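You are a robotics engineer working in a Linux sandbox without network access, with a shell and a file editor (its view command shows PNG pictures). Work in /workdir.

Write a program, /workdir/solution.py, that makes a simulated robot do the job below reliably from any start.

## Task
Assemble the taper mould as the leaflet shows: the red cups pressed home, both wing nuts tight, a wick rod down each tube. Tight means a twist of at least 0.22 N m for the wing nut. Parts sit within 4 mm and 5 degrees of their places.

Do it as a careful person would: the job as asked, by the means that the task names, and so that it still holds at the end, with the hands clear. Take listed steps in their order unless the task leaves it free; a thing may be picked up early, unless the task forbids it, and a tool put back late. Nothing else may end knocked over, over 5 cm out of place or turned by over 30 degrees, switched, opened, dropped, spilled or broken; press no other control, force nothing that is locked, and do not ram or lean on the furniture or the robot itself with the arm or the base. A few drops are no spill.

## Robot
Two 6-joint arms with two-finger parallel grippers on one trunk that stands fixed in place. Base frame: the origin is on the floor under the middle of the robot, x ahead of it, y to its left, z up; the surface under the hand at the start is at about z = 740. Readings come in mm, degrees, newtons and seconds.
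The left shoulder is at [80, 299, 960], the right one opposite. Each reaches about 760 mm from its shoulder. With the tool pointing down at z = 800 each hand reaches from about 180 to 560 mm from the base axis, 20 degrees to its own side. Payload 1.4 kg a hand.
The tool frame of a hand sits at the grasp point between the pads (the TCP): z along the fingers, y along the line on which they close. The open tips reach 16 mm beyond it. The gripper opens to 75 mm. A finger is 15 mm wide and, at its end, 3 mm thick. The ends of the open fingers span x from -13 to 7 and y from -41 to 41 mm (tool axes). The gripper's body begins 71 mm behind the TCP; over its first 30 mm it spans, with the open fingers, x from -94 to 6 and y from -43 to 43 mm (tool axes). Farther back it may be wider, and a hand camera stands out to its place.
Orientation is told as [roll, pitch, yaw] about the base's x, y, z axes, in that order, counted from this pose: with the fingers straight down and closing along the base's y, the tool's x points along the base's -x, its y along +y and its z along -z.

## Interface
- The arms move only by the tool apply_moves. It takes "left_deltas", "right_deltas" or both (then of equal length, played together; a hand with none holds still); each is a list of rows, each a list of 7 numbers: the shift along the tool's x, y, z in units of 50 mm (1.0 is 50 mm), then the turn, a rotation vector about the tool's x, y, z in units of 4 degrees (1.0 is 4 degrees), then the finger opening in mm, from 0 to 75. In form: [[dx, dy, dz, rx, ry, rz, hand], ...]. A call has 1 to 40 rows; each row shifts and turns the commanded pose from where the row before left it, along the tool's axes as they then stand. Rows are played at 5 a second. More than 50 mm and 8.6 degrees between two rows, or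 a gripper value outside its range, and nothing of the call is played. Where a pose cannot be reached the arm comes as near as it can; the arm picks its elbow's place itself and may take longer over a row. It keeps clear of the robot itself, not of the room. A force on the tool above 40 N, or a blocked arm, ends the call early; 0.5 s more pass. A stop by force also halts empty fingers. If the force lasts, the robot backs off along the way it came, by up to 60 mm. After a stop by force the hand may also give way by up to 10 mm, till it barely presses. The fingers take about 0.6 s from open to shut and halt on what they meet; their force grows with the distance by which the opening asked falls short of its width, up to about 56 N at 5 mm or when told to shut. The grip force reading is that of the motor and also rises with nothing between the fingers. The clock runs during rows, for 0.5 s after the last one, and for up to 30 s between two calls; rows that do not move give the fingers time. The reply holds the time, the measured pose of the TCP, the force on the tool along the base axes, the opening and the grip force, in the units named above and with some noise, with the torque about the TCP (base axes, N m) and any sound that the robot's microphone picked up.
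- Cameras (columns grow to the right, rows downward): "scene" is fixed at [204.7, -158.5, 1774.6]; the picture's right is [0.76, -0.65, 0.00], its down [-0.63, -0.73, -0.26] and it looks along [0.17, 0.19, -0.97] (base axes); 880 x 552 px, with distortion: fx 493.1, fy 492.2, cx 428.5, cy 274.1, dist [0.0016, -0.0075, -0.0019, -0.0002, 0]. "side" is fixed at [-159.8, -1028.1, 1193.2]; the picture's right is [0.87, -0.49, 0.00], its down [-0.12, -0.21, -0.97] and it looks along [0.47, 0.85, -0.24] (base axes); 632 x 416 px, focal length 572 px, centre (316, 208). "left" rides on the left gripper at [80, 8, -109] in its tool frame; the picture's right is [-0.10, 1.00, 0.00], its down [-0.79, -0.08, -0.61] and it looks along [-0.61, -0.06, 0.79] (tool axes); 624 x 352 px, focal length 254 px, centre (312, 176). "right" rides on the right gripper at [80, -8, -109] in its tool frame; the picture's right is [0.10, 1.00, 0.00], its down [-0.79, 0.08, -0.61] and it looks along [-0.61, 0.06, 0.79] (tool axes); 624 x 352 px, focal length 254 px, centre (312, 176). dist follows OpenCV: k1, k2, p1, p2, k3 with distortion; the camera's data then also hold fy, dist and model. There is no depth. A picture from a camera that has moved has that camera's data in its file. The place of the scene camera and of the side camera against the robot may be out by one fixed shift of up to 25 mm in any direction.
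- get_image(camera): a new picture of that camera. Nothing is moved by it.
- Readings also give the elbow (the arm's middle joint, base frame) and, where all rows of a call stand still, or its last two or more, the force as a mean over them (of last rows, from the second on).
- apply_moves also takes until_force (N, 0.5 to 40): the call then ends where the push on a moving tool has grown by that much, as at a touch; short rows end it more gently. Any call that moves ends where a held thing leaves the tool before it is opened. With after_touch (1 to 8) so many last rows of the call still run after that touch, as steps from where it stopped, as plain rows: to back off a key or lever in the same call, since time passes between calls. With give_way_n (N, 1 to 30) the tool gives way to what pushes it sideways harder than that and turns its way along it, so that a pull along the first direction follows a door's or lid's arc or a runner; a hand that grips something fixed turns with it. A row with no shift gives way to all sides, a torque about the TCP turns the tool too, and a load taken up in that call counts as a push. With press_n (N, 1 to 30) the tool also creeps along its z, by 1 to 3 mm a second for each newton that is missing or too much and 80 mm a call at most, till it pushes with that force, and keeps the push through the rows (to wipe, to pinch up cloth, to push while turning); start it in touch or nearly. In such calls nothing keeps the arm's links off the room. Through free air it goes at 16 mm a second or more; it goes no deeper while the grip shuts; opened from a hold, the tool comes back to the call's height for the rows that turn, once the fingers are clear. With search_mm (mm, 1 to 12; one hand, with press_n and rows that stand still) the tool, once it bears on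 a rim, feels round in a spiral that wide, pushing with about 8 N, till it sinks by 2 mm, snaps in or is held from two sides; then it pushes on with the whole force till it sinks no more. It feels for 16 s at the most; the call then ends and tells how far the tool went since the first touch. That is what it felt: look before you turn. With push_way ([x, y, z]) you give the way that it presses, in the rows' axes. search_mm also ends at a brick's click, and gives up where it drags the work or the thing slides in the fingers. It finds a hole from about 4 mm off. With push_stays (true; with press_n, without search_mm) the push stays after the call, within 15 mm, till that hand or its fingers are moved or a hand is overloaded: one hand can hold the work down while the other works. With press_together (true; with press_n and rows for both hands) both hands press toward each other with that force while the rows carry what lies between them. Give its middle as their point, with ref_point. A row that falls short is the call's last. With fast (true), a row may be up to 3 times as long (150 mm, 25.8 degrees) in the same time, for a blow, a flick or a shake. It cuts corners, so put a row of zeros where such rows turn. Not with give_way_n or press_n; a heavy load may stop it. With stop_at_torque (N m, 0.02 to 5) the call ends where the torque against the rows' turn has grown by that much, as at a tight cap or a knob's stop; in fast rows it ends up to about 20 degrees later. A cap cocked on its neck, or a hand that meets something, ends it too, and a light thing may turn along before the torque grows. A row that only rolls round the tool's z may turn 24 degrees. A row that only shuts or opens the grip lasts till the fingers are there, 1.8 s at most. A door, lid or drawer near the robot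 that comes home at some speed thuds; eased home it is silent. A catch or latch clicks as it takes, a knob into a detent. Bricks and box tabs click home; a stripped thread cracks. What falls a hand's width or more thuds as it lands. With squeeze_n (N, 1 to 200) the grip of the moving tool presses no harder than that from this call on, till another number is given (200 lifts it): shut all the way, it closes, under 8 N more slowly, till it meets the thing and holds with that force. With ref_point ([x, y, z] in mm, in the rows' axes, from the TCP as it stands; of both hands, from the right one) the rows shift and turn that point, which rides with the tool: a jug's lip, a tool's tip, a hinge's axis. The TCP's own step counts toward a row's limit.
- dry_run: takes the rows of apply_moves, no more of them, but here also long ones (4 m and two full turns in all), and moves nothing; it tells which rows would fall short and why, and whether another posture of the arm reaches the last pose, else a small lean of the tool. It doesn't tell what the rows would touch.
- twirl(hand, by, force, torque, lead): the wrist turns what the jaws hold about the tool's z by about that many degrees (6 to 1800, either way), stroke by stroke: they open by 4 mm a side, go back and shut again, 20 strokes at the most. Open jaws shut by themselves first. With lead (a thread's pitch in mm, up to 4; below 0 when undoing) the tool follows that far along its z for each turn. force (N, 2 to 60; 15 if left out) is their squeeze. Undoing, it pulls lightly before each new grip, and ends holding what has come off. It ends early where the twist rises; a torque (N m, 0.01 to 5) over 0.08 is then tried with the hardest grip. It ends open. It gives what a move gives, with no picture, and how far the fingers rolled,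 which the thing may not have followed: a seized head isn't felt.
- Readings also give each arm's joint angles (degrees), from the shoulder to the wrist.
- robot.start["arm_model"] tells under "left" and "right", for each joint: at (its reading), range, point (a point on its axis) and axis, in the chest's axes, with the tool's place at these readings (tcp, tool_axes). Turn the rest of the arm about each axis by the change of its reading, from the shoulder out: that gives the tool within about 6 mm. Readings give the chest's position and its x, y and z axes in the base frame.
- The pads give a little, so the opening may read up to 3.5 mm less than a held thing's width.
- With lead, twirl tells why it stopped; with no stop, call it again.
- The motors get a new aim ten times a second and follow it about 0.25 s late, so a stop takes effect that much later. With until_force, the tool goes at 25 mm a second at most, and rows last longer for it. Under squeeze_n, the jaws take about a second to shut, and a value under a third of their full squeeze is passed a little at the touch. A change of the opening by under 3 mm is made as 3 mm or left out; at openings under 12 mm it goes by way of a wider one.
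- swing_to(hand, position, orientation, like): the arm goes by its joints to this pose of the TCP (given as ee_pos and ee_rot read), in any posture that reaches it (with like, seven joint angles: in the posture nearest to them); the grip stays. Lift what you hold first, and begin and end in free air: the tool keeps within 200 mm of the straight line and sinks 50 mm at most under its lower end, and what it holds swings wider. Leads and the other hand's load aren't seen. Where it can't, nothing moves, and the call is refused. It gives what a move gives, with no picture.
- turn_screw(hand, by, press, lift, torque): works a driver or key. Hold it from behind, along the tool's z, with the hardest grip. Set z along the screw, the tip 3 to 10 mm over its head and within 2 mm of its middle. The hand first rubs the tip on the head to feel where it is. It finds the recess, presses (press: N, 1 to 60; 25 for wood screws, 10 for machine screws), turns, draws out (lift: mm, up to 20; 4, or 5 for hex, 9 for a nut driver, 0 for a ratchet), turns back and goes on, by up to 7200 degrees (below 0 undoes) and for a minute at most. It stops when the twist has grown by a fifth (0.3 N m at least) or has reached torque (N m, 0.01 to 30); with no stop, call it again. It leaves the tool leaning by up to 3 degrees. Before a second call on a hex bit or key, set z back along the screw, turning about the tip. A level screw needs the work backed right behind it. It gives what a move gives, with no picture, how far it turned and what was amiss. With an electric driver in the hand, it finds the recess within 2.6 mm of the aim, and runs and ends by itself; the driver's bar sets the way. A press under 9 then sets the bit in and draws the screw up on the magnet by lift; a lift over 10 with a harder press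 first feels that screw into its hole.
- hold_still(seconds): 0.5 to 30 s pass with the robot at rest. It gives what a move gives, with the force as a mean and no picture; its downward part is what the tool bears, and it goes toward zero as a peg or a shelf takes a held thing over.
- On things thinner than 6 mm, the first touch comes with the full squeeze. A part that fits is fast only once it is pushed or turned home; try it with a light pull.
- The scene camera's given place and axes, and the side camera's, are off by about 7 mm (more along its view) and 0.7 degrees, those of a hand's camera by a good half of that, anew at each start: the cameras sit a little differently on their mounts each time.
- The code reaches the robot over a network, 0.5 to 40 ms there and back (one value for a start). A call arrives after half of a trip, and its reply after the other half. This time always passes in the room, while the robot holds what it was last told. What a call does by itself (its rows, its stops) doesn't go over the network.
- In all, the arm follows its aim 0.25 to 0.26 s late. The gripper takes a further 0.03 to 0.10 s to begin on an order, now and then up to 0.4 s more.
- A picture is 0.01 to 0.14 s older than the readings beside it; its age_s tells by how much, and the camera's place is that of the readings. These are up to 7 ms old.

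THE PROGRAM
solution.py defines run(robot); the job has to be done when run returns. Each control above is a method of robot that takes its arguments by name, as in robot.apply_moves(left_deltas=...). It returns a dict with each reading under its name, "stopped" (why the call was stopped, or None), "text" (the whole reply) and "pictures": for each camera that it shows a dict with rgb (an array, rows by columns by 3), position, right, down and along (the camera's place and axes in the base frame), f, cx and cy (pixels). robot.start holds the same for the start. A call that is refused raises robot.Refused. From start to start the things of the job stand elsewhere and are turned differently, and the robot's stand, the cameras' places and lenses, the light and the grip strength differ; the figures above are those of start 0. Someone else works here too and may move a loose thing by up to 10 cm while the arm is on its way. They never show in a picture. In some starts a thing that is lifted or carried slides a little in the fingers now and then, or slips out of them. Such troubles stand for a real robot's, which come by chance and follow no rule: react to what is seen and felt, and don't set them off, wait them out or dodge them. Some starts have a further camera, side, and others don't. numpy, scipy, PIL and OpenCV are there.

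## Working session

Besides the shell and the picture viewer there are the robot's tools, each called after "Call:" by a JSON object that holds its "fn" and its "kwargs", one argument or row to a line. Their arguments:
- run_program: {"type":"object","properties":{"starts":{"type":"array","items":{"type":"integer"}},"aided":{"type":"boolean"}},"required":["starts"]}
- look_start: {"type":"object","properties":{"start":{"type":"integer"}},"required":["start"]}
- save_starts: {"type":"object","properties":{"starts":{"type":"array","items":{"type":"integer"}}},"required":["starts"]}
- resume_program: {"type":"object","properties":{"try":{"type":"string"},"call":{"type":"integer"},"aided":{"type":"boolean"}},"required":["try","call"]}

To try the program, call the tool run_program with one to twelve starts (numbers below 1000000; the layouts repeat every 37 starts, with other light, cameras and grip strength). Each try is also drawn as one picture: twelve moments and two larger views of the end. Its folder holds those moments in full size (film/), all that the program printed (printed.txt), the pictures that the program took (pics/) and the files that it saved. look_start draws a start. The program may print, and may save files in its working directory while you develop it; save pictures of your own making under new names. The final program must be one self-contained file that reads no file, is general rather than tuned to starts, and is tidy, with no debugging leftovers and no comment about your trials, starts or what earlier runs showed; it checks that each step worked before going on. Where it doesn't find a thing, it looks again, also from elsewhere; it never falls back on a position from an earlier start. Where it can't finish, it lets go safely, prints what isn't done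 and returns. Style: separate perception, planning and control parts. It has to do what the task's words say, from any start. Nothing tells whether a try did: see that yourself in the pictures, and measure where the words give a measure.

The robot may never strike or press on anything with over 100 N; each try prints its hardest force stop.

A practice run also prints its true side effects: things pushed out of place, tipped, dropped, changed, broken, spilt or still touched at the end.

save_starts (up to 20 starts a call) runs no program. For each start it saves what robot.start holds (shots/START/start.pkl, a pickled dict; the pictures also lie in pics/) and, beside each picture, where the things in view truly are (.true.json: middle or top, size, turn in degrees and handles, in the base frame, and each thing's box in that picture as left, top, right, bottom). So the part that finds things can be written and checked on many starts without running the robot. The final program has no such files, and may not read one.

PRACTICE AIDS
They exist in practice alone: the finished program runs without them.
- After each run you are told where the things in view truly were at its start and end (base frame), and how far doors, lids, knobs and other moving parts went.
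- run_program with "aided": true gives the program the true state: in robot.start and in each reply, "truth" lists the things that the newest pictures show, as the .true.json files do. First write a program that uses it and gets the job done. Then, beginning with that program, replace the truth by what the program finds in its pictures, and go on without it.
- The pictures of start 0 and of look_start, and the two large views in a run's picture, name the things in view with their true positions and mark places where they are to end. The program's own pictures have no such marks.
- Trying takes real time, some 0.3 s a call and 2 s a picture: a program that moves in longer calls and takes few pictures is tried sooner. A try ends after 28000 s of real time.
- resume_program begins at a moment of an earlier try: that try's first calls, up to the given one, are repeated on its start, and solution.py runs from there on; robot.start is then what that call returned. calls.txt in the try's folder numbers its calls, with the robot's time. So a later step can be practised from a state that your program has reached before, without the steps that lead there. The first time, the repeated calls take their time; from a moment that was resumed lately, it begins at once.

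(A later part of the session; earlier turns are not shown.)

View /workdir/tmp/sheet.png

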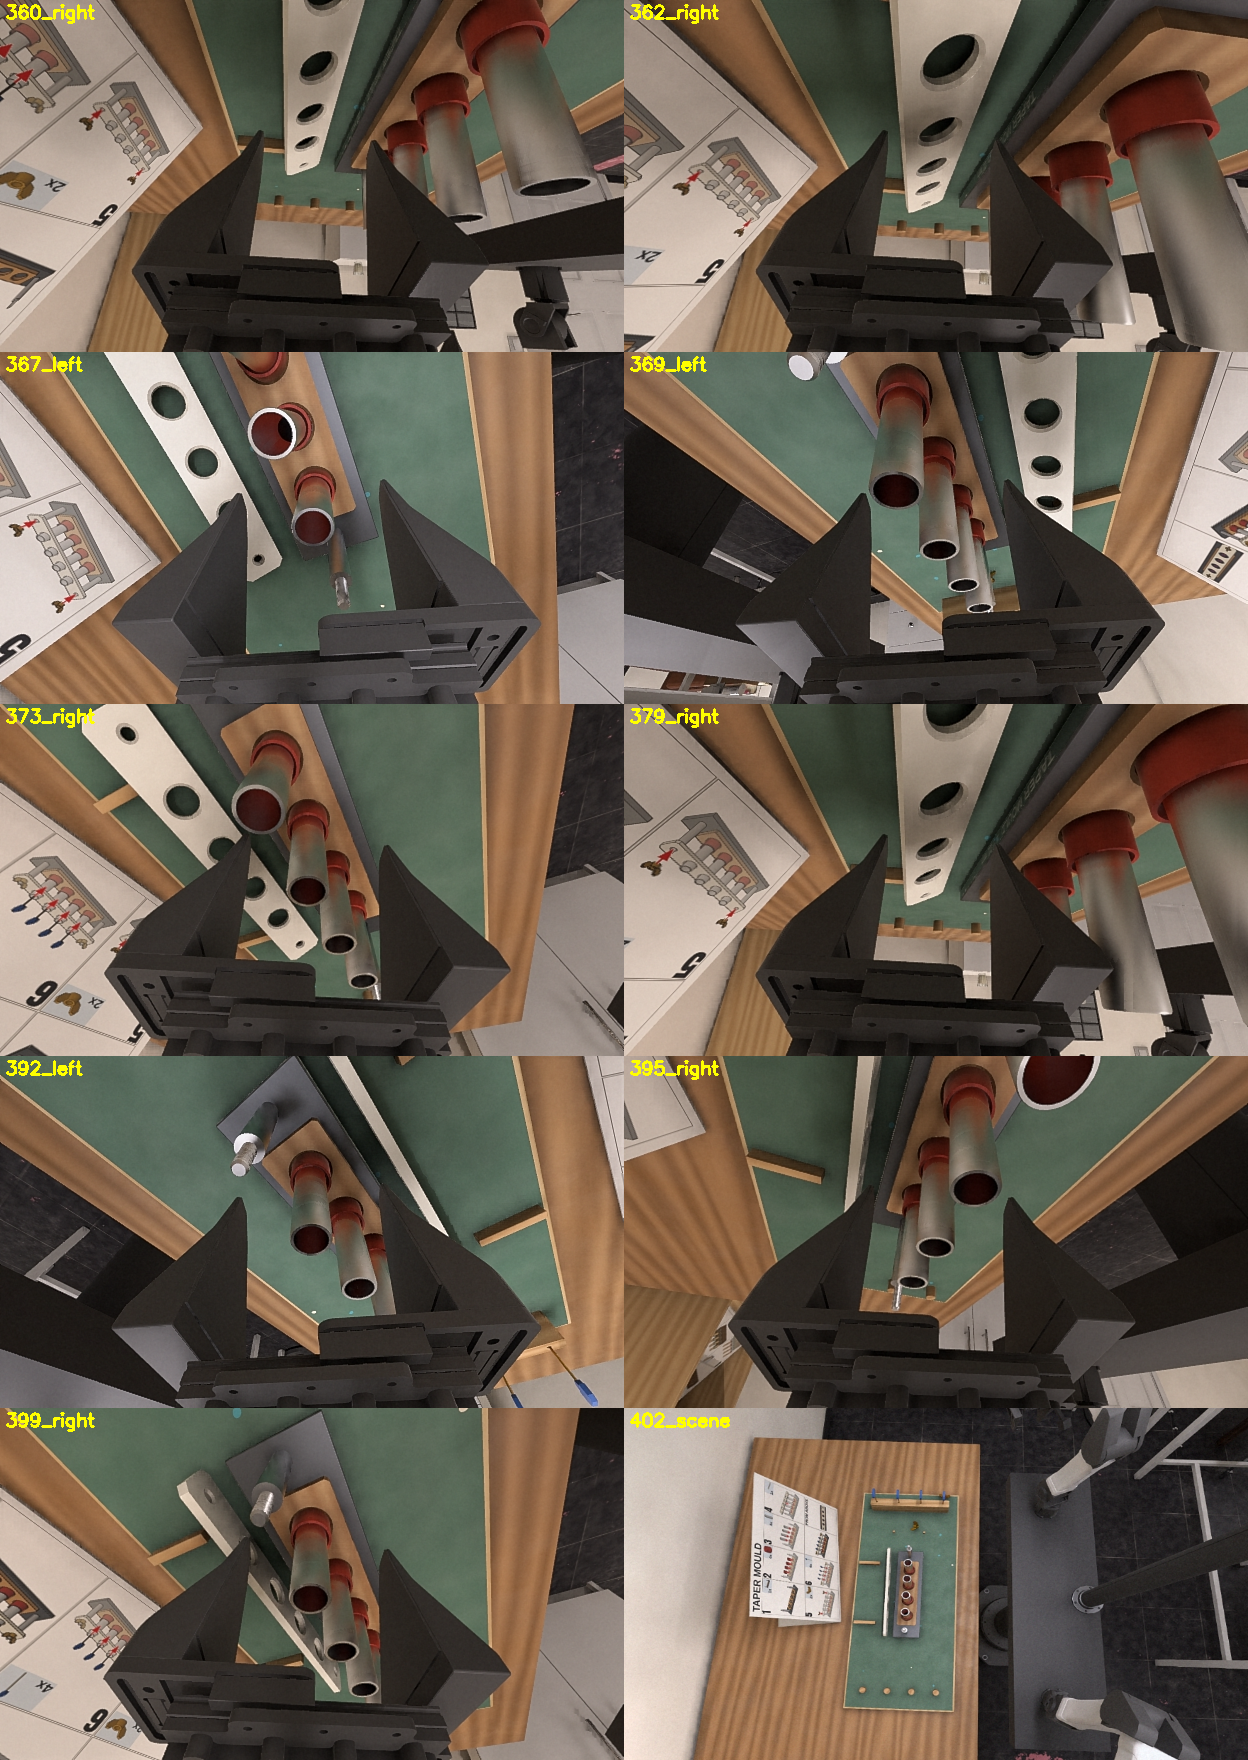

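```bash
cd /workdir/dev; cat src/b_shapes.py src/h_clearance.py
```

```text
# ======================================================================================================
# Shapes: the board, the parts and the hand, as convex pieces given by their vertices
# ======================================================================================================


def cylinder(radius, low, high, centre=(0, 0), sides=32):
    ring = radius * heading(np.arange(sides) * 2 * np.pi / sides) + (*centre, 0)
    return np.r_[ring + low * EZ, ring + high * EZ]


def slab(outline, thickness):
    """A flat piece with this outline in x and z."""
    return np.array([(x, y, z) for x, z in outline for y in (-thickness / 2, thickness / 2)], float)


def mirrored(outline):
    return [(-x, z) for x, z in outline]


def faces(piece):
    """The planes round a piece; a point's height over them is negative inside."""
    return np.unique(ConvexHull(piece).equations.round(4), axis=0)


def skin(pieces, step):
    """Points that lie about a step apart just under the surface."""
    points = []
    for piece in pieces:
        low, high, planes = piece.min(0), piece.max(0), faces(piece)
        counts = np.ceil((high - low) / step)
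        inner = np.stack(grid(*(a + (np.arange(n) + 0.5) * (b - a) / n for a, b, n in zip(low, high, counts))), 1)
        height = (inner @ planes[:, :3].T + planes[:, 3]).max(1)
        points.append(inner[(height <= 0) & (height > -step)])
    return np.concatenate(points)


def wireframe(pieces, step):
    """Points along the edges of the pieces, at most a step apart."""
    points = []
    for piece in pieces:
        hull = ConvexHull(piece)
        for face, (triangle, neighbours) in enumerate(zip(hull.simplices, hull.neighbors)):
            for corner, other in enumerate(neighbours):
                if other > face and norm(hull.equations[face] - hull.equations[other]) > 1e-6:
                    a, b = piece[np.delete(triangle, corner)]
                    points.append(np.linspace(a, b, int(norm(b - a) / step) + 2))
    return np.unique(np.concatenate(points).round(2), axis=0)


def bounds(pieces, margin=0.0):
    return np.array([(piece.min(0) - margin, piece.max(0) + margin) for piece in pieces]).reshape(-1, 2, 3)


TABLE_TOP, MAT_TOP, BASE_TOP, BLOCK_TOP, POST_TOP, STUD_TOP = 740.0, 753.0, 767.0, 777.0, 845.0, 871.0
TUBE_TOP = 867.0
THREAD_START, THREAD_END, THREAD_PITCH = 866.0, 858.3, 1.25  # heights of a nut's hub
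SOCKETS, STUDS, RACK_HOLES = (-78.0, -26.0, 26.0, 78.0), (-132.0, 132.0), (-96.0, -26.0, 44.0, 116.0)
BOARD = corners((-150, -380, TABLE_TOP), (170, 380, MAT_TOP))
MAT = corners((-145, -375, TABLE_TOP), (165, 375, MAT_TOP - 0.8))
BASE = corners((-39.6, -149.6, MAT_TOP), (39.6, 149.6, BASE_TOP - 0.8))
BLOCK = corners((-28, -110, BASE_TOP), (28, 110, BLOCK_TOP))
RACK = corners((-114.7, -333, MAT_TOP), (129.7, -307, 798))
RESTS = [corners((94, y - 5, MAT_TOP), (160, y + 5, 767)) for y in (-102, 102)]
PEGS = [(x, 320, 8.5, 772) for x in (-95, -25, 45, 115)] + [(x, -225, 3, 762) for x in (-39, 59)]
POSTS = [cylinder(radius, BASE_TOP, top, (0, y), 12) for y in STUDS for radius, top in ((8, POST_TOP), (4, STUD_TOP))]

# Colour contrasts: weights of log R, G, B whose sum is lower on the thing than round it.
GREEN, OFF_GREEN, RED, BLUE = (2, -2, 0), (-1, 2, -1), (-1, 1, 0), (1, 0, -1)
BRASS, WOOD, DARK, BRIGHT = (-0.5, -0.5, 1), (-2, 2, 0), (0.4, 0.4, 0.4), (0, 0, -0.8)
LIT_WOOD, HOLE_IN_WOOD, MIRROR = (-0.8, 0, 0), (0.8, 0, 0), (0, 0, -1.2)


@dataclass(eq=False)
class Kind:
    """A kind of part. Its z is the axis that points up in the finished mould."""

    name: str
    count: int
    colour: tuple
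    pieces: list
    rests: list  # the directions of the part that can point up when it lies on something level
    round: bool = False  # alike at any turn about z; the others are alike after half a turn
    grain: float = 3.0  # the size of the smallest features that tell its pose
    coloured: float = 0.94  # the share of its width that shows its colour; a tube's sides mirror the table
    stout: int = None  # how many of its pieces, from the first on, are more than a wire

    def __post_init__(self):
        self.vertices = np.concatenate(self.pieces)
        shown = [piece * (self.coloured, self.coloured, 1) for piece in self.pieces[:self.stout]]
        self.skin = skin(shown, 0.7 * self.grain).astype(np.float32)
        self.wires = wireframe(self.pieces, 6).astype(np.float32)
        self.body = wireframe(self.pieces[:self.stout], 6)
        self.middle = self.skin.mean(0)
        self.radius = norm(self.body - self.middle).max()


@dataclass(eq=False)
class Part:
    kind: Kind
    frame: np.ndarray
    views: list = field(default_factory=list)  # the latest pictures that show it where it is
    place: int = None  # the number of its place, once it is in the mould
    sharp: bool = False  # whether its pose has been fitted to these views
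    assurance: float = 0.0  # how sure it is which end of a cup is the open one, up to 1
    clarity: float = 1.0  # the share of its outline that the views show where it was fitted
    fast: bool = False  # whether a cup has been pressed home, a nut tightened, or a rod put in for good
    checked: bool = False  # whether it has been seen in its place since it was last handled
    doubts: int = 0  # how many looks in a row have left it in doubt, or shown it sitting awry in its place

    @property
    def slack(self):
        return self.place is not None and self.kind in (CUP, NUT, ROD) and not self.fast

    @property
    def doubtful(self):
        """A patch of the table's wood may pass for a nut by its colour, but not by its outline."""
        return self.kind is NUT and self.place is None and self.clarity < 0.45

    @property
    def ambiguous(self):
        """Whether it is a lying cup whose open end isn't known yet."""
        return self.kind is CUP and self.assurance < 0.5 and self.tilt > 20 * DEG

    @property
    def middle(self):
        return carry(self.frame, self.kind.middle)

    @property
    def pieces(self):
        return [carry(self.frame, piece) for piece in self.kind.pieces]

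    @property
    def tilt(self):
        return angle_between(axis_of(self.frame), EZ)

    def overlap(self, other):
        """The share of this part that lies inside another."""
        points = carry(invert(other.frame) @ self.frame, self.kind.skin)
        heights = [(points @ planes[:, :3].T + planes[:, 3]).max(1) for planes in map(faces, other.kind.pieces)]
        return (np.min(heights, 0) < 1).mean()


WING = [(7.9, -2.9), (14.9, 0.2), (18.95, 8.1), (17, 15.4), (11.7, 14.2), (7.3, 6.2)]
HUB = np.r_[cylinder(8.4, -5.3, 0, sides=20)[:20], cylinder(7.2, 0, 6.3, sides=20)[20:]]
FLAG, FLAG_TAB = [(14.9, -7), (14.9, 4.6), (9, 10.65)], [(10.6, -7), (4.9, -14.3)]
PLATE_OUTLINE = [(i * x, j * y) for x, y in ((150, 17), (145, 22)) for i in (-1, 1) for j in (-1, 1)]

CUP = Kind("cup", 4, RED, [cylinder(16, -15, 15)], [EZ, EX], round=True)
TUBE = Kind("tube", 4, BRIGHT, [cylinder(12, -41, 41)], [EZ, EX], round=True, coloured=0.65)
PLATE = Kind("guide plate", 1, BRIGHT, [np.array([(x, y, z) for x, y in PLATE_OUTLINE for z in (-4.0, 4.0)])], [EZ],
             grain=8.0, coloured=1.0)
NUT = Kind("wing nut", 2, BRASS, [HUB, slab(WING, 3.1), slab(mirrored(WING), 3.1)],
           unit([EZ, (0, 0.875, -0.485), (0.27, 0.96, -0.09), (-0.27, 0.96, -0.09)]), grain=2.0, coloured=1.0)
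ROD = Kind("wick rod", 4, BLUE, [slab(FLAG + mirrored(FLAG), 5.5), slab(FLAG_TAB + mirrored(FLAG_TAB), 5),
                                 cylinder(1.5, -103.3, -14, sides=8)], unit([EY, (1, 0, 0.14)]), grain=2.0, stout=2)
KINDS = (PLATE, CUP, ROD, NUT, TUBE)
ORDER = (CUP, TUBE, PLATE, NUT, ROD)  # as on the leaflet
PLACES = {
    CUP: [pose(position=(0, y, BASE_TOP + 15)) for y in SOCKETS],
    TUBE: [pose(position=(0, y, 826.0)) for y in SOCKETS],
    PLATE: [pose(about(EZ, np.pi / 2), (0, 0, POST_TOP + 4))],
    NUT: [pose(position=(0, y, THREAD_START)) for y in STUDS],
    ROD: [pose(position=(0, y, 874.0)) for y in SOCKETS],
}

# A finger by its levels from the tip on: z, the x of its back, its thickness. Its front is flat.
FINGER_LEVELS = ((16, -3, 2.5), (12.5, -7.5, 3), (-12, -30, 7.5), (-50, -64, 25), (-71, -88, 25))
FINGER_FRONT = 6.0
FINGER_PAD = np.array([(x, 0, z) for z, back, _ in FINGER_LEVELS[:3] for x in (back, FINGER_FRONT)])
FINGER_OUTLINE = np.array([(6.18, 21.56, -46), (6.09, 7.54, -12.35), (5.8, 2.94, 14.57), (5.3, 0.35, 16.48),
                           (-7.43, -0.46, 12.56), (-44.06, 1.66, -28)])
HAND_BODY = [corners((-94, -43, -90), (6, 43, -68)), cylinder(32, -196, -90, (-44, 0), 10)]
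WIDE_OPEN = 75.0


def finger_pieces(opening):
    return [np.array([(x, side * (opening / 2 + y), z) for z, back, thickness in levels
                      for x in (back, FINGER_FRONT) for y in (0, thickness)])
            for side in (1, -1) for levels in (FINGER_LEVELS[:3], FINGER_LEVELS[2:])]


def hand_pieces(opening):
    return finger_pieces(opening) + HAND_BODY


def camera_pieces(seat):
    housing = carry(seat, corners((-14, -14, -26), (14, 14, 1)))
    return [housing, np.r_[corners((-20, -7, -124), (-18, 7, -108)), carry(seat, corners((-7, 0, -26), (7, 8, -12)))]]


PLATFORM = corners((-250, -420, 810), (160, 420, 893))


def link_pieces(shoulder, points):
    """Rough boxes round the arm's links, from the points of its joints."""
    cube, joints = corners((-38, -38, -38), (38, 38, 38)), carry(shoulder, points)
    return [np.r_[cube + a, cube + b] for a, b in zip(joints[1:4], joints[2:5])] + [1.6 * cube + joints[4]]
# ======================================================================================================
# Planning: reach, clearance and routes
# ======================================================================================================

TABLE = corners((-260, -900, 700), (700, 900, TABLE_TOP))
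FLOORS = [TABLE, BOARD, BASE, BLOCK + 3 * EZ] + RESTS  # the fingers go down with a cup as it is pressed home
FIXTURES = [RACK] + POSTS + [cylinder(radius, MAT_TOP, top, (x, y), 8) for x, y, radius, top in PEGS]
LEAST_GAP, SAFE_GAP, GOOD_GAP, TRAVEL_GAP = 0.5, 3.0, 9.0, 14.0
LEAST_BEND, SAFE_BEND = 13 * DEG, 22 * DEG
LAST_RESORT = 30.0  # the cost of going below a safe gap or a safe bend of the elbow
FINGERTIP_BALL = 5.0  # only the balls of the fingertips are smaller than this


class Obstacles:
    """Convex pieces to keep clear of. The fingertips may come closer to the floors than to the others."""

    def __init__(self, pieces, floors=FLOORS):
        self.pieces = [(piece.min(0), piece.max(0), faces(piece).astype(np.float32), is_floor)
                       for group, is_floor in ((pieces, False), (floors, True)) for piece in group]

    def gaps(self, balls, at_work=False):
        """The least gap, up to a little over the one for travel, for each set of balls (x, y, z, radius)."""
        flat, far = balls.reshape(-1, 4).astype(np.float32), TRAVEL_GAP + 1
        gaps = np.full(len(flat), far, np.float32)
        lows, highs = (np.ascontiguousarray(flat[:, :3].T + sign * (flat[:, 3] + far)) for sign in (-1, 1))
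        low_most, high_most = lows.min(1, initial=np.inf), highs.max(1, initial=-np.inf)
        for low, high, planes, is_floor in self.pieces:
            if (low < high_most).all() and (high > low_most).all():
                near = np.flatnonzero((lows[2] < high[2]) & (lows[1] < high[1]) & (highs[1] > low[1]))
                near = near[(lows[0, near] < high[0]) & (highs[0, near] > low[0])]
                heights = (planes[:, :3] @ flat[near, :3].T + planes[:, 3:]).max(0) - flat[near, 3]
                if is_floor and at_work:
                    heights = np.where(flat[near, 3] < FINGERTIP_BALL, 5 + 4 * heights, heights)
                gaps[near] = np.minimum(gaps[near], heights)
        return gaps.reshape(balls.shape[:-1]).min(-1)


def column(piece):
    """A piece with all that lies under it."""
    return np.r_[piece, piece * (1, 1, 0) + TABLE_TOP * EZ]


def hand_balls():
    """Balls that fill the shut hand, and for each the side to which it moves as the hand opens."""
    levels, balls = np.array(FINGER_LEVELS[::-1]), []
    for z in (14.7, 10, 4, -3, -11, -21, -33, -47, -62):
        back, radius = np.interp(z, levels[:, 0], levels[:, 1]), np.interp(z, levels[:, 0], levels[:, 2]) / 2
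        for x in np.linspace(back + radius, FINGER_FRONT - radius, int((FINGER_FRONT - back) / (2 * radius + 4)) + 2):
            balls += [(x, side * radius, z, radius + 0.02 * (14.7 - z), side) for side in (1, -1)]
    balls += [(x, y, -84, 19, 0) for x in (-80, -56, -32, -8) for y in (-29, 0, 29)]
    balls += [(-44, 0, z, 36, 0) for z in (-115, -145)] + [(x, 0, -117, 12, 0) for x in (5, 25, 45, 65)]
    return np.array(balls + [(87, y, -119, 24, 0) for y in (-6, 6)])


HAND_BALLS = hand_balls()


def arm_balls(model, true_joints, opening, load=np.zeros((0, 3))):
    """Balls that fill the hand, the wrist and the forearm in these postures, with a load's points."""
    points, axes, tool = chain(true_joints)
    hand = HAND_BALLS[:, :3] + np.asarray(opening)[..., None, None] / 2 * HAND_BALLS[:, 4:] * EY
    elbow, pitch, lean = points[..., 2, :], points[..., 3, :], points[..., 4, :]
    links = [lean, lean + 60 * axes[..., 4, :], pitch, 0.75 * pitch + 0.25 * elbow, 0.5 * pitch + 0.5 * elbow]
    centres = np.concatenate([carry(tool, hand), np.stack(links, -2), carry(tool, load)], -2)
    radii = np.r_[HAND_BALLS[:, 3], 40, 40, 42, 36, 36, np.zeros(len(load))]
    return np.concatenate([carry(model.shoulder(), centres), radii[:, None] + 0 * centres[..., :1]], -1)


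def strain(postures):
    """A cost for postures, as read and as they truly are, near the ends of the arm's reach; infinite beyond them."""
    margin = np.minimum(postures - JOINT_LOW, JOINT_HIGH - postures).min((0, -1))
    margin = np.minimum(margin - 3 * DEG, 70 * DEG - abs(postures[0, ..., 4]))
    bend = postures[..., 2].min(0) + np.pi / 2
    costs = np.maximum(1 - np.minimum(margin, bend - SAFE_BEND) / (12 * DEG), 0) ** 2 + LAST_RESORT * (bend < SAFE_BEND)
    return np.where((margin > 0) & (bend > LEAST_BEND), costs, np.inf)


def crowding(gaps):
    costs = 2 * np.maximum((GOOD_GAP - gaps) / (GOOD_GAP - SAFE_GAP), 0) ** 2 + LAST_RESORT * (gaps < SAFE_GAP)
    return np.where(gaps > LEAST_GAP, costs, np.inf)


def slant(tools):
    return angle_between(axis_of(tools), -EZ)


def raised(model, joints, heights=0.0):
    """The joint readings with the hand so much higher, or as near to that as the arm gets."""
    tools = shifted(model.tool(joints), np.asarray(heights)[..., None] * EZ)
    for _ in range(3):
        lifted, _, stretch = model.solve(tools, 1)
        lack = np.maximum((UPPER_ARM + FOREARM) * (1 - np.cos(SAFE_BEND / 2)) - stretch, 0)
        tools = shifted(tools, -1.1 * lack[..., None] * heading(lifted[..., 0]))
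    lifted = np.clip(model.solve(tools)[0], JOINT_LOW + 2 * DEG, JOINT_HIGH - 2 * DEG)
    lifted[..., 4:] = joints[..., 4:]
    return lifted


def upper_hull(heights):
    """The lowest arch that passes over all these evenly spaced heights."""
    first, last, between = np.ix_(*[np.arange(len(heights))] * 3)
    chords = heights[first] + (heights[last] - heights[first]) * (between - first) / np.maximum(last - first, 1)
    return np.where((first <= between) & (between <= last), chords, 0).max((0, 1))


def route(model, start, goal, opening, load, obstacles):
    """Joint readings that lead from one posture to another in an arch over everything."""
    count = int(np.clip(abs(goal - start).max() / (2.5 * DEG), 3, 48))
    direct, heights = np.linspace(start, goal, count), np.arange(0, 260, 12.0)
    postures = model.true_joints(raised(model, direct[:, None], heights))
    gaps = obstacles.gaps(arm_balls(model, postures, opening, load))
    tight = gaps < np.minimum(TRAVEL_GAP, gaps.max(1, keepdims=True))
    needed = np.minimum((tight * (heights + heights[1])).max(1), heights[-1])
    arch = upper_hull(np.maximum(needed, np.maximum(np.r_[needed[1:], 0], np.r_[0, needed[:-1]])))
    climb, sink = np.arange(0, arch[0], 10), np.arange(0, arch[-1], 10)[::-1]
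    stations = np.r_[0 * climb, np.arange(count), 0 * sink - 1].astype(int)
    return raised(model, direct[stations], np.r_[climb, arch, sink])[1:]
```

```bash
cd /workdir/dev; cat src/f_parts.py
```

```text
# ======================================================================================================
# Perception: the parts
# ======================================================================================================

WORK_AREA, SEARCH_AREA = np.array([(-250, -480), (250, 480)]), np.array([(-290, -600), (350, 600)])
LEAFLET = corners((-2, -210, 0), (4, 210, 297))
TUBE_RIM, CUP_BORE = 11.1, 13.3
WIRE = np.outer(np.arange(-18, -102, -3.0), EZ)


def mat_colour(view):
    """The mat's log colour in this view; None if too little of it shows."""
    points, signs = colour_marks()
    points = points[(signs > 0) & view.shows(points)]
    return np.median(np.log(view.sample(view.rgb, view.project(points)) + 12.0), 0) if len(points) > 25 else None


def likeness(view, colour):
    """For each pixel, from -50 to 100, how well it, set against the mat, has the colour of a kind of part."""
    if not view.likenesses:
        tints = cv2.GaussianBlur(np.log(view.rgb + np.float32(12)), (0, 0), 0.7) - np.float32(view.mat_colour)
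        red, yellow, light = tints[..., 0] - tints[..., 1], tints[..., 1] - tints[..., 2], tints[..., 2]
        metal = np.min([(light - 0.25) / 2, 0.34 - red, 0.05 - yellow, 0.3 + yellow], 0)
        brass = np.minimum(yellow - 0.33, 0.75 - red)
        margins = {RED: red - 0.66, BRASS: brass, BLUE: -0.3 - yellow, BRIGHT: metal,
                   MIRROR: np.min([0.42 - red, 0.11 - yellow, 0.3 + yellow], 0)}
        view.likenesses = {key: np.clip(margin * 1500, -50, 100).astype(np.int8) for key, margin in margins.items()}
    return view.likenesses[colour]


def find_leaflet(view):
    """The leaflet that leans behind the board, as a list of pieces."""
    x, y, yaw = grid(np.arange(175, 280, 5.0), np.arange(-200, 201, 8.0), np.arange(-16, 17, 4) * DEG)
    frames = pose(about(EZ, yaw) @ about(EY, 25 * DEG), np.c_[x, y, np.full(len(x), TABLE_TOP)])
    along, up = grid(np.r_[-230, -218, np.linspace(-202, 202, 13), 218, 230], [-20, -8, 8, 20, 50, 80])
    points = carry(frames, np.c_[np.minimum(up, 0), along, np.maximum(up, 0)])
    signs = np.where((abs(along) < 210) & (up > 0), 1, -1)
    scores = (view.sample(likeness(view, BRIGHT), view.project(points)) > 0) * view.shows(points) @ signs
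    return [carry(frames[scores.argmax()], LEAFLET)] if scores.max() > 0.3 * (signs > 0).sum() else []


def ground(points):
    """The height of what a part would lie on at these points."""
    height = np.full(points.shape[:-1], TABLE_TOP, np.float32)
    x, y = points[..., 0], points[..., 1]
    for low, high in bounds([BOARD, BASE, BLOCK, RACK] + RESTS):
        if x.max() > low[0] and x.min() < high[0] and y.max() > low[1] and y.min() < high[1]:
            inset = np.minimum(np.minimum(x - low[0], high[0] - x), np.minimum(y - low[1], high[1] - y))
            height = np.maximum(height, np.minimum(high[2], low[2] + 40 * (inset - 1.5)))
    return height


def lowered(kind, frames):
    """The poses, raised or lowered till the part touches the ground."""
    points = carry(frames, kind.wires)
    return shifted(frames, (ground(points) - points[..., 2]).max(-1)[..., None] * EZ)


def level_around(kind, middle):
    ring = middle + (kind.radius + 4) * heading(np.arange(12) * np.pi / 6)
    return np.ptp(ground(np.r_[ring, (ring + middle) / 2])) < 1


class Patch:
    """The part of a picture round a place, in coarse cells, for trying many poses of a part at once."""

    def __init__(self, view, kind, middle, screens):
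        self.view, self.kind = view, kind
        self.side = 2 * int((1.2 * kind.radius + 10) / kind.grain)
        self.cell = kind.grain * view.scale(middle)
        self.origin = view.project(middle) - self.cell * self.side / 2
        pixels = self.origin + self.cell * (np.stack(grid(*[np.arange(self.side)] * 2), 1) + 0.5)
        points = pos(view.camera) + view.ray(pixels) * view.depth(middle)
        near = screens[(screens[:, 0] < points.max(0) + 250).all(1) & (screens[:, 1] > points.min(0) - 250).all(1)]
        self.open = (view.shows_pixels(pixels) & ~view.behind(points, near)).astype(np.float32)
        values = view.sample(likeness(view, MIRROR if kind is TUBE else kind.colour), pixels) / np.float32(100)
        if kind is TUBE:
            light = np.log(view.sample(view.rgb, pixels)[:, 2] + np.float32(12)).reshape(self.side, -1)
            ridge = cv2.morphologyEx(light, cv2.MORPH_TOPHAT, cv2.getStructuringElement(cv2.MORPH_ELLIPSE, (13, 13)))
            values = np.clip(np.minimum(values, 8 * (ridge.ravel() - 0.2)), -0.5, 1)
        self.values = values * self.open
        self.weight = np.clip(self.cell / 2, 0.2, 2)

    def covered(self, frames, points):
        to_camera = (invert(self.view.camera) @ frames).astype(np.float32)
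        seen = carry(to_camera, points)
        shift = self.view.centre - self.origin + self.view.lens_shift_at(self.origin)
        cells = (seen[..., :2] / np.maximum(seen[..., 2:], 1) * np.float32(self.view.focal / self.cell)
                 + np.float32(shift / self.cell))
        cells = np.clip(cells, 0, self.side - 1).astype(np.int32)
        covered = np.zeros((len(frames), self.side ** 2), np.float32)
        covered[np.arange(len(frames))[:, None], cells[..., 0] * self.side + cells[..., 1]] = 1
        return covered

    def scores(self, frames):
        batches = np.array_split(frames, len(frames) // 100 + 1)
        return np.concatenate([self.covered(batch, self.kind.skin) @ self.values for batch in batches])

    def evidence(self, frame):
        """The share of the part that is in sight, and the share of that which has the part's colour."""
        covered = self.covered(frame[None], self.kind.skin)[0]
        inner, outer = (cv2.dilate(covered.reshape(self.side, -1), np.ones((n, n))).ravel() for n in (5, 9))
        filled, spilt = (cells @ (self.values > 0.34) / max(cells @ self.open, 1) for cells in (covered, outer - inner))
        return covered @ self.open / covered.sum(), filled - spilt * (2 if self.kind is TUBE else 0.5)


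def rim_evidence(view, centres, screens=None, axes=np.eye(3)):
    """For tube rims at these centres: the share in sight, and how well a thin bright ring shows there."""
    spokes = heading(np.arange(16) * np.pi / 8) @ axes.T
    light = view.cue(BRIGHT)
    rings = [centres[:, None] + radius * spokes for radius in (TUBE_RIM, TUBE_RIM - 4, TUBE_RIM + 4)]
    rim, inner, outer = (cv2.remap(light, view.project(ring).astype(np.float32), None, cv2.INTER_LINEAR)
                         for ring in rings)
    seen = view.shows(rings[0]) & view.shows(rings[2]) & (unit(pos(view.camera) - rings[0]) @ axes[:, 2] > 0.5)
    if screens is not None:
        seen &= ~view.behind(rings[0].reshape(-1, 3), screens).reshape(seen.shape)
    ridge = np.clip((rim - np.maximum(inner, outer)) / 0.2, -0.5, 1)
    ridge[view.sample(likeness(view, RED), view.project(rings[0])) > 0] = 0
    return seen.mean(1), 1.2 * (ridge * seen).sum(1) / np.maximum(seen.sum(1), 1)


def wire_evidence(view, frames):
    """For poses of a rod: how many mm of its wire are in sight, and along how many a thin brass line shows."""
    points, brass = carry(frames, WIRE), view.cue(BRASS, 0.7)
    pixels, scales = view.project(points), view.scale(points)
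    steps = np.gradient(pixels, axis=-2)
    across = unit(steps[..., ::-1] * (1, -1) + 1e-9) * (2 * scales + 2)[..., None]
    left, middle, right = (view.sample(brass, pixels + side * across) for side in (-1, 0, 1))
    lengths = norm(steps) / scales * view.shows(points)
    return lengths.sum(-1), (lengths * np.clip((middle - np.maximum(left, right)) / 0.15, 0, 1)).sum(-1)


def standing_tubes(view):
    """Poses at which a view shows the rim of a tube that stands on the mat, the clearest first."""
    top = MAT_TOP + 82
    light = view.cue(BRIGHT)
    ridges = (cv2.morphologyEx(light, cv2.MORPH_TOPHAT, np.ones((3 + 2 * int(2 * view.scale(top * EZ)),) * 2)) > 0.15)
    x, y = grid(np.arange(-170, 190, 1.5), np.arange(-400, 400, 1.5))
    floor, shape = np.c_[x, y, np.full(len(x), top)], (len(np.unique(x)), -1)
    marked = (view.sample(ridges, view.project(floor)) & view.shows(floor)).reshape(shape).astype(np.float32)
    ring = (abs(norm(np.stack(np.mgrid[-9:10, -9:10], -1)) * 1.5 - TUBE_RIM) < 1.0).astype(np.float32)
    votes = cv2.filter2D(marked, -1, ring / ring.sum()).ravel()
    centres = floor[np.argsort(-votes)[:min(4000, (votes > 0.25).sum())]]
    frames = []
    if len(centres):
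        share, quality = rim_evidence(view, centres)
        quality = quality * (share > 0.75)
        while quality.max() > 0.5 and len(frames) < 8:
            best = centres[quality.argmax()]
            frames.append(pose(position=best - 41 * EZ))
            quality[norm(centres - best) < 20] = 0
    return frames


def racked_rod(x, yaw=np.pi / 2):
    return pose(about(EZ, yaw), (x, RACK[:, 1].mean(), MAT_TOP - ROD.vertices[:, 2].min()))


def resting_plate():
    return pose(about(EZ, np.pi / 2), np.concatenate(RESTS).mean(0) * (1, 0, 0) + (RESTS[0][:, 2].max() + 4) * EZ)


def standing_rods(view):
    """The poses that suit a view best for rods in the holes of the rack."""
    frames = []
    for x in RACK_HOLES:
        turned = racked_rod(x, np.arange(0, 180, 10) * DEG)
        if view.shows(pos(turned[0])):
            frames.append(turned[Patch(view, ROD, pos(turned[0]), FIXED_SCREENS).scores(turned).argmax()])
    return frames


def stands(part, kind):
    return part.kind is kind and part.tilt < 25 * DEG


def evidence(view, part, screens):
    """How much of a part a view should show, and how well it does show it there (both from 0 to 1)."""
    if view.depth(part.middle) < 50 or norm(view.project(part.middle) - view.centre) > norm(view.size):
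        return 0.0, 0.0
    findings = [] if stands(part, TUBE) else [Patch(view, part.kind, part.middle, screens).evidence(part.frame)]
    if part.kind is TUBE:
        end = part.frame @ pose(about(EX, np.pi * (axis_of(part.frame) @ (pos(view.camera) - part.middle) < 0)))
        x, y = grid(*[np.arange(-2, 2.1, 1.0)] * 2)
        share, quality = rim_evidence(view, carry(end, np.c_[x, y, np.full(len(x), 41)]), screens, rot(end))
        findings.append((share.mean(), quality.max()))
    return max(findings, key=lambda finding: (finding[0] > 0.5) * (finding[1] + 9))


def blobs(view, kind, known, area):
    """The middle pixels of the patches of a kind's colour that no known piece explains, the largest first."""
    mask = view.paint(((likeness(view, kind.colour) > 0) & (view.free > 0)).astype(np.uint8), known, 0, 2)
    if view.scale(MAT_TOP * EZ + pos(view.camera) * (1, 1, 0)) > 0.8:
        mask = cv2.morphologyEx(mask, cv2.MORPH_OPEN, np.ones((3, 3)))
    _, _, stats, pixels = cv2.connectedComponentsWithStats(mask)
    places = view.at_height(pixels, MAT_TOP + 10)
    sizes = stats[:, cv2.CC_STAT_AREA] / view.scale(places) ** 2 / (len(kind.skin) * (0.7 * kind.grain) ** 2 / 4)
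    inside = ((places[:, :2] > area[0]) & (places[:, :2] < area[1])).all(1)
    order = [i for i in np.argsort(-np.minimum(sizes, 1)) if i and inside[i] and 0.12 < sizes[i] < 6]
    return pixels[order[:8]]


def attitudes(kind, rests, any_way):
    """Orientations to try for a part: as it rests on level ground, or leaning in any way."""
    yaws = about(EZ, np.arange(0, 360, 15 if kind is not PLATE else 5) * DEG)
    resting = np.concatenate([yaws @ swing(up, EZ) for up in rests])
    if not any_way:
        return resting
    yaw, tilt, spin = grid(np.arange(0, 360, 24) * DEG, np.arange(25, 160, 22) * DEG,
                           np.arange(0, 1 if kind.round else 180, 22.5) * DEG)
    return np.r_[resting, about(EZ, yaw) @ about(EX, tilt) @ about(EZ, spin)]


def nearest_rest(kind, frames):
    """For each pose, the direction that would point up if the part settled, in the board's frame."""
    ups = rot(frames)[..., 2, :]
    rests = np.r_[kind.rests, np.array(kind.rests) * (-1, -1, 1 if kind in (NUT, ROD) else -1)]
    rests = rests + 0 * ups[..., None, :]
    if kind.round:
        rests[..., 1, :] = unit(ups * (1, 1, 0) + 1e-6 * EX)
    nearest = np.take_along_axis(rests, (rests * ups[..., None, :]).sum(-1).argmax(-1)[..., None, None], -2)
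    return (rot(frames) @ np.swapaxes(nearest, -1, -2))[..., 0]


def unrest(kind, frames):
    return angle_between(nearest_rest(kind, frames), EZ)


def levelled(kind, frame):
    middle, rotation = carry(frame, kind.middle), swing(nearest_rest(kind, frame), EZ) @ rot(frame)
    return pose(rotation, middle - rotation @ kind.middle)


def hollowness(view, frames):
    """For the end of a cup that faces the camera: how much darker it is inside its rim, and how well it shows.

    The latter is negative where that end is the one that should be closed.
    """
    facing = (unit(pos(view.camera) - pos(frames)) * axis_of(frames)).sum(-1)
    end = 15 * np.sign(facing)[:, None, None] * axis_of(frames)[:, None]
    spokes = heading(np.arange(16) * np.pi / 8)
    rim, bore = (carry(frames, ring) + end for ring in (14.3 * spokes, np.r_[10.5 * spokes, 6 * spokes[::2]]))
    seen = (view.shows(rim) & (view.sample(likeness(view, RED), view.project(rim)) > 0)).mean(1)
    rim, bore = (np.log(view.sample(view.rgb, view.project(ring))[..., 0] + 12.0) for ring in (rim, bore))
    step = np.percentile(rim, 30, axis=1) - np.percentile(bore, 15, axis=1)
    return np.clip(step / 0.5, 0, 1), np.sign(facing) * np.clip((abs(facing) - 0.25) / 0.3, 0, 1) * seen ** 2


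def onto_ray(kind, rotations, eye, ray):
    """The poses with these orientations in which a part touches the ground and has its middle on a ray."""
    frames = lowered(kind, pose(rotations, eye + ray * (MAT_TOP + 5 - eye[2]) / ray[2]))
    for _ in range(2):
        middles = carry(frames, kind.middle)
        frames = lowered(kind, shifted(frames, eye + ray * ((middles[:, 2] - eye[2]) / ray[2])[:, None] - middles))
    return frames


def search_rod(views, eye, ray, screens):
    """The pose of a fallen rod with its flag on a ray. The wire tells which way it lies or leans."""
    def rate_wires(frames):
        findings = [wire_evidence(view, frames) for view in views]
        return sum(patch.weight * (found - 0.3 * sought) for patch, (sought, found) in zip(patches, findings))

    def rate(frames):
        scores = rate_wires(frames) + sum(patch.weight * patch.scores(frames) for patch in patches) / 2
        ends = carry(frames, ROD.body), carry(frames, WIRE)
        airborne = sum((points[..., 2] - ground(points)).min(-1) for points in ends)
        return scores - abs(scores) * 0.02 * np.clip(airborne - 3, 0, 10)

    def rods(yaw, tilt, spin):
        return onto_ray(ROD, about(EZ, yaw * DEG) @ about(EX, tilt * DEG) @ about(EZ, spin * DEG), eye, ray)

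    patches = [Patch(view, ROD, pos(rods(*np.array([[0], [90], [0]]))[0]), screens) for view in views]
    angles = np.stack(grid(np.arange(0, 360, 2.0), np.arange(66, 140, 4.0), (0, 90)))
    angles = angles[:, np.argsort(-rate_wires(rods(*angles)))[:60]]
    for steps in (grid([0], [0], range(0, 180, 30)), grid((-1, 0, 1), (-2, 0, 2), (-15, 0, 15))):
        angles = (angles[:, :, None] + np.array(steps)[:, None]).reshape(3, -1)
        angles = angles[:, np.argsort(-rate(rods(*angles)))[:12]]
    return rods(*angles)[0]


def search_pose(kind, views, eye, ray, screens, random, rests=None):
    """The pose, on the ground and near a ray, at which a part suits the colours in the views best.

    With rests, only poses in which one of these directions of the part points up are tried.
    """
    def rate(frames):
        scores = sum(patch.weight * patch.scores(frames) for patch in patches)
        for patch in patches * (kind is CUP):
            step, shown = hollowness(patch.view, frames)
            scores += 20 * patch.weight * step * np.maximum(shown, 0) * (axis_of(frames)[:, 2] > 0.5)
        middles = carry(frames, kind.middle)
        unlikely = 0.08 * np.minimum(unrest(kind, frames) / (12 * DEG), 1) + 0.01 * (middles[:, 2] - ground(middles))
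        return scores - abs(scores) * unlikely

    if kind is ROD:
        return search_rod(views, eye, ray, screens)
    rough = eye + ray * (MAT_TOP + 5 - eye[2]) / ray[2]
    any_way = rests is None and (kind is NUT or (kind is CUP and not level_around(kind, rough)))
    rests = kind.rests[kind is TUBE:] if rests is None else rests
    frames = onto_ray(kind, attitudes(kind, rests, any_way), eye, ray)
    middle = np.median(carry(frames, kind.middle), 0)
    patches = [Patch(view, kind, middle, screens) for view in views]
    scores = rate(frames)
    for size in (1.0, 0.8, 0.6, 0.4, 0.25):
        kept = np.argsort(-scores)[:int(4 + 20 * size ** 2)]
        parents = frames[np.resize(kept, 120)]
        steps = random.normal(size=(120, 6)) * size * np.r_[4, 4, 0, np.full(3, min(10, 220 / kind.radius) * DEG)]
        steps[:, 3:5] *= any_way * (random.random((120, 1)) < 0.6)
        children = nudged(parents, steps)
        children = shifted(children, steps[:, :3] + carry(parents, kind.middle) - carry(children, kind.middle))
        children = lowered(kind, children)
        frames, scores = np.r_[frames[kept], children], np.r_[scores[kept], rate(children)]
    return frames[scores.argmax()]


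def turn_top_up(part):
    """Makes the open end of a cup, or the upper end of a tube, its top."""
    votes = axis_of(part.frame)[2] + 0.1
    if part.kind is CUP:
        findings = [(*hollowness(view, part.frame[None]), view.scale(part.middle)) for view in part.views]
        seen = sum((2 * step[0] - 1) * shown[0] * scale ** 2 for step, shown, scale in findings)
        votes = 1e-3 * votes + (seen if abs(seen) > part.assurance else part.assurance)
        part.assurance = min(abs(votes), 1.0)
    part.frame = part.frame @ pose(about(EX, np.pi * (part.kind.round and votes < 0)))


def part_edges(view, kind, frame):
    """The edges that a part with this pose shows in a view."""
    pieces = [carry(frame, piece) for piece in kind.pieces]
    end = np.sign(axis_of(frame) @ (pos(view.camera) - pos(frame)))
    upper = frame if end > 0 else frame @ pose(about(EX, np.pi))
    facing = abs(unit(pos(view.camera) - carry(upper, kind.vertices[:, 2].max() * EZ)) @ axis_of(frame)) > 0.3
    edges = [silhouette_edges(view, pieces[:kind.stout], MIRROR if kind is TUBE else kind.colour)]
    if kind is CUP and end > 0 and facing:
        edges.append(moved_edges(frame, circle_edges(15 * EZ, CUP_BORE, HOLE_IN_WOOD)))
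    if kind is TUBE and facing:
        rims = np.r_[circle_edges(41 * EZ, 12, BRIGHT, 32), circle_edges(41 * EZ, 10.2, -np.array(BRIGHT), 32)]
        edges = edges * int(abs(axis_of(frame)[2]) < 0.5) + [moved_edges(upper, rims)]
    if kind is ROD and axis_of(frame)[2] < 0.9:
        edges.append(silhouette_edges(view, pieces[2:], BRASS, 5.0))
    if kind is PLATE:
        holes = [circle_edges((x, 0, 4), 13.3, DARK) for x in SOCKETS]
        edges.append(moved_edges(upper, np.concatenate(holes)))
    return np.concatenate(edges)


def fit_part(part, starts, doubt, screens, reaches=(5, 3, 2), squash=1.0):
    """The best fit of a part to the edges in its views, of those that begin at these poses."""
    def outline(view, frame):
        edges = part_edges(view, part.kind, frame)
        edges[:, 0, 1] *= squash
        in_socket = (edges[:, 0, 2] < BLOCK_TOP) & (part.place is not None)
        return edges[~view.behind(edges[:, 0], screens) & ~in_socket]

    fits = [fit_pose(part.views, outline, start, doubt, reaches) for start in starts]
    return max(fits, key=lambda fit: 3 * fit.found - fit.sought)


def fit_lying_tube(part, frames, screens):
    """Shifts a lying tube from these poses, along itself and across, to where its edges suit best.

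    Its colour tells little, as it mirrors what lies round it.
    """
    def best(frames, across, along):
        sides = unit(np.cross(axis_of(frames), EZ))
        starts = shifted(frames, along[:, None, None] * axis_of(frames) + across[:, None, None] * sides)
        starts = lowered(TUBE, starts.reshape(-1, 4, 4))
        return fit_part(part, starts, spread((5, 5, 0.3), (0.2, 0.2, 10)), screens, (9, 4, 2)).frame[None]

    frames = best(np.array(frames), *grid([-7, 0, 7], [-18, 0, 18]))
    frames = best(frames, *grid([0], np.arange(-30, 31, 6)))
    return best(frames, *grid([-4, 0, 4], [-4, 0, 4]))[0]


def aligned(kind, frame, like):
    """Of the poses that look the same for a kind of part, the nearest to another."""
    if kind.round and axis_of(frame) @ axis_of(like) < 0:
        frame = frame @ pose(about(EX, np.pi))
    if kind.round:
        return pose(swing(axis_of(like), axis_of(frame)) @ rot(like), pos(frame))
    return frame @ pose(about(EZ, np.pi * (frame[:3, 0] @ like[:3, 0] < 0)))


def outline_share(view, part, screens):
    """The share of a part's outline that a view shows about where it should be."""
    fit = fit_part(replace(part, views=[view]), [part.frame], spread((2, 2, 0.5), (1, 1, 4)), screens)
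    return fit.found / max(fit.sought, 20)


def fit_held(view, seat, kind, frame, opening):
    """The pose of a held part in the tool's frame. It is thought to be the given one, but may have slid or swung."""
    close = copy.copy(view)
    close.camera, close.free = seat, np.ones_like(view.free)
    part, screens = Part(kind, frame, [close]), bounds(finger_pieces(opening) + HAND_BODY)
    doubt, pads = spread((1.2, 0.6, 1.2), (1.0, 2.0, 1.0)), pose(position=(-1, 0, 8))
    squash = min((opening + 1) / np.ptp(CUP.vertices[:, 1]), 1) if kind is CUP else 1
    fit = fit_part(part, [frame], doubt, screens, (6, 3, 2), squash)
    steps = np.array([0] if kind is TUBE else [-1, 0, 1])  # a tube's rim tells too little of its distance
    x, z, swung = grid(4 * steps, 5 * steps, np.arange(-3, 4) * min(250 / kind.radius, 13) * DEG)
    slid = frame @ pose(position=np.outer(np.arange(-9, 10) * kind.radius / 12, EZ))
    for starts in [slid] * kind.round + [pads @ pose(about(EY, swung), np.c_[x, 0 * x, z]) @ invert(pads) @ frame]:
        if fit.share < 0.45:
            other = fit_part(part, starts, doubt, screens, (6, 3, 2), squash)
            fit = other if other.share > 0.55 and other.found > fit.found + 15 else fit
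    return fit
```

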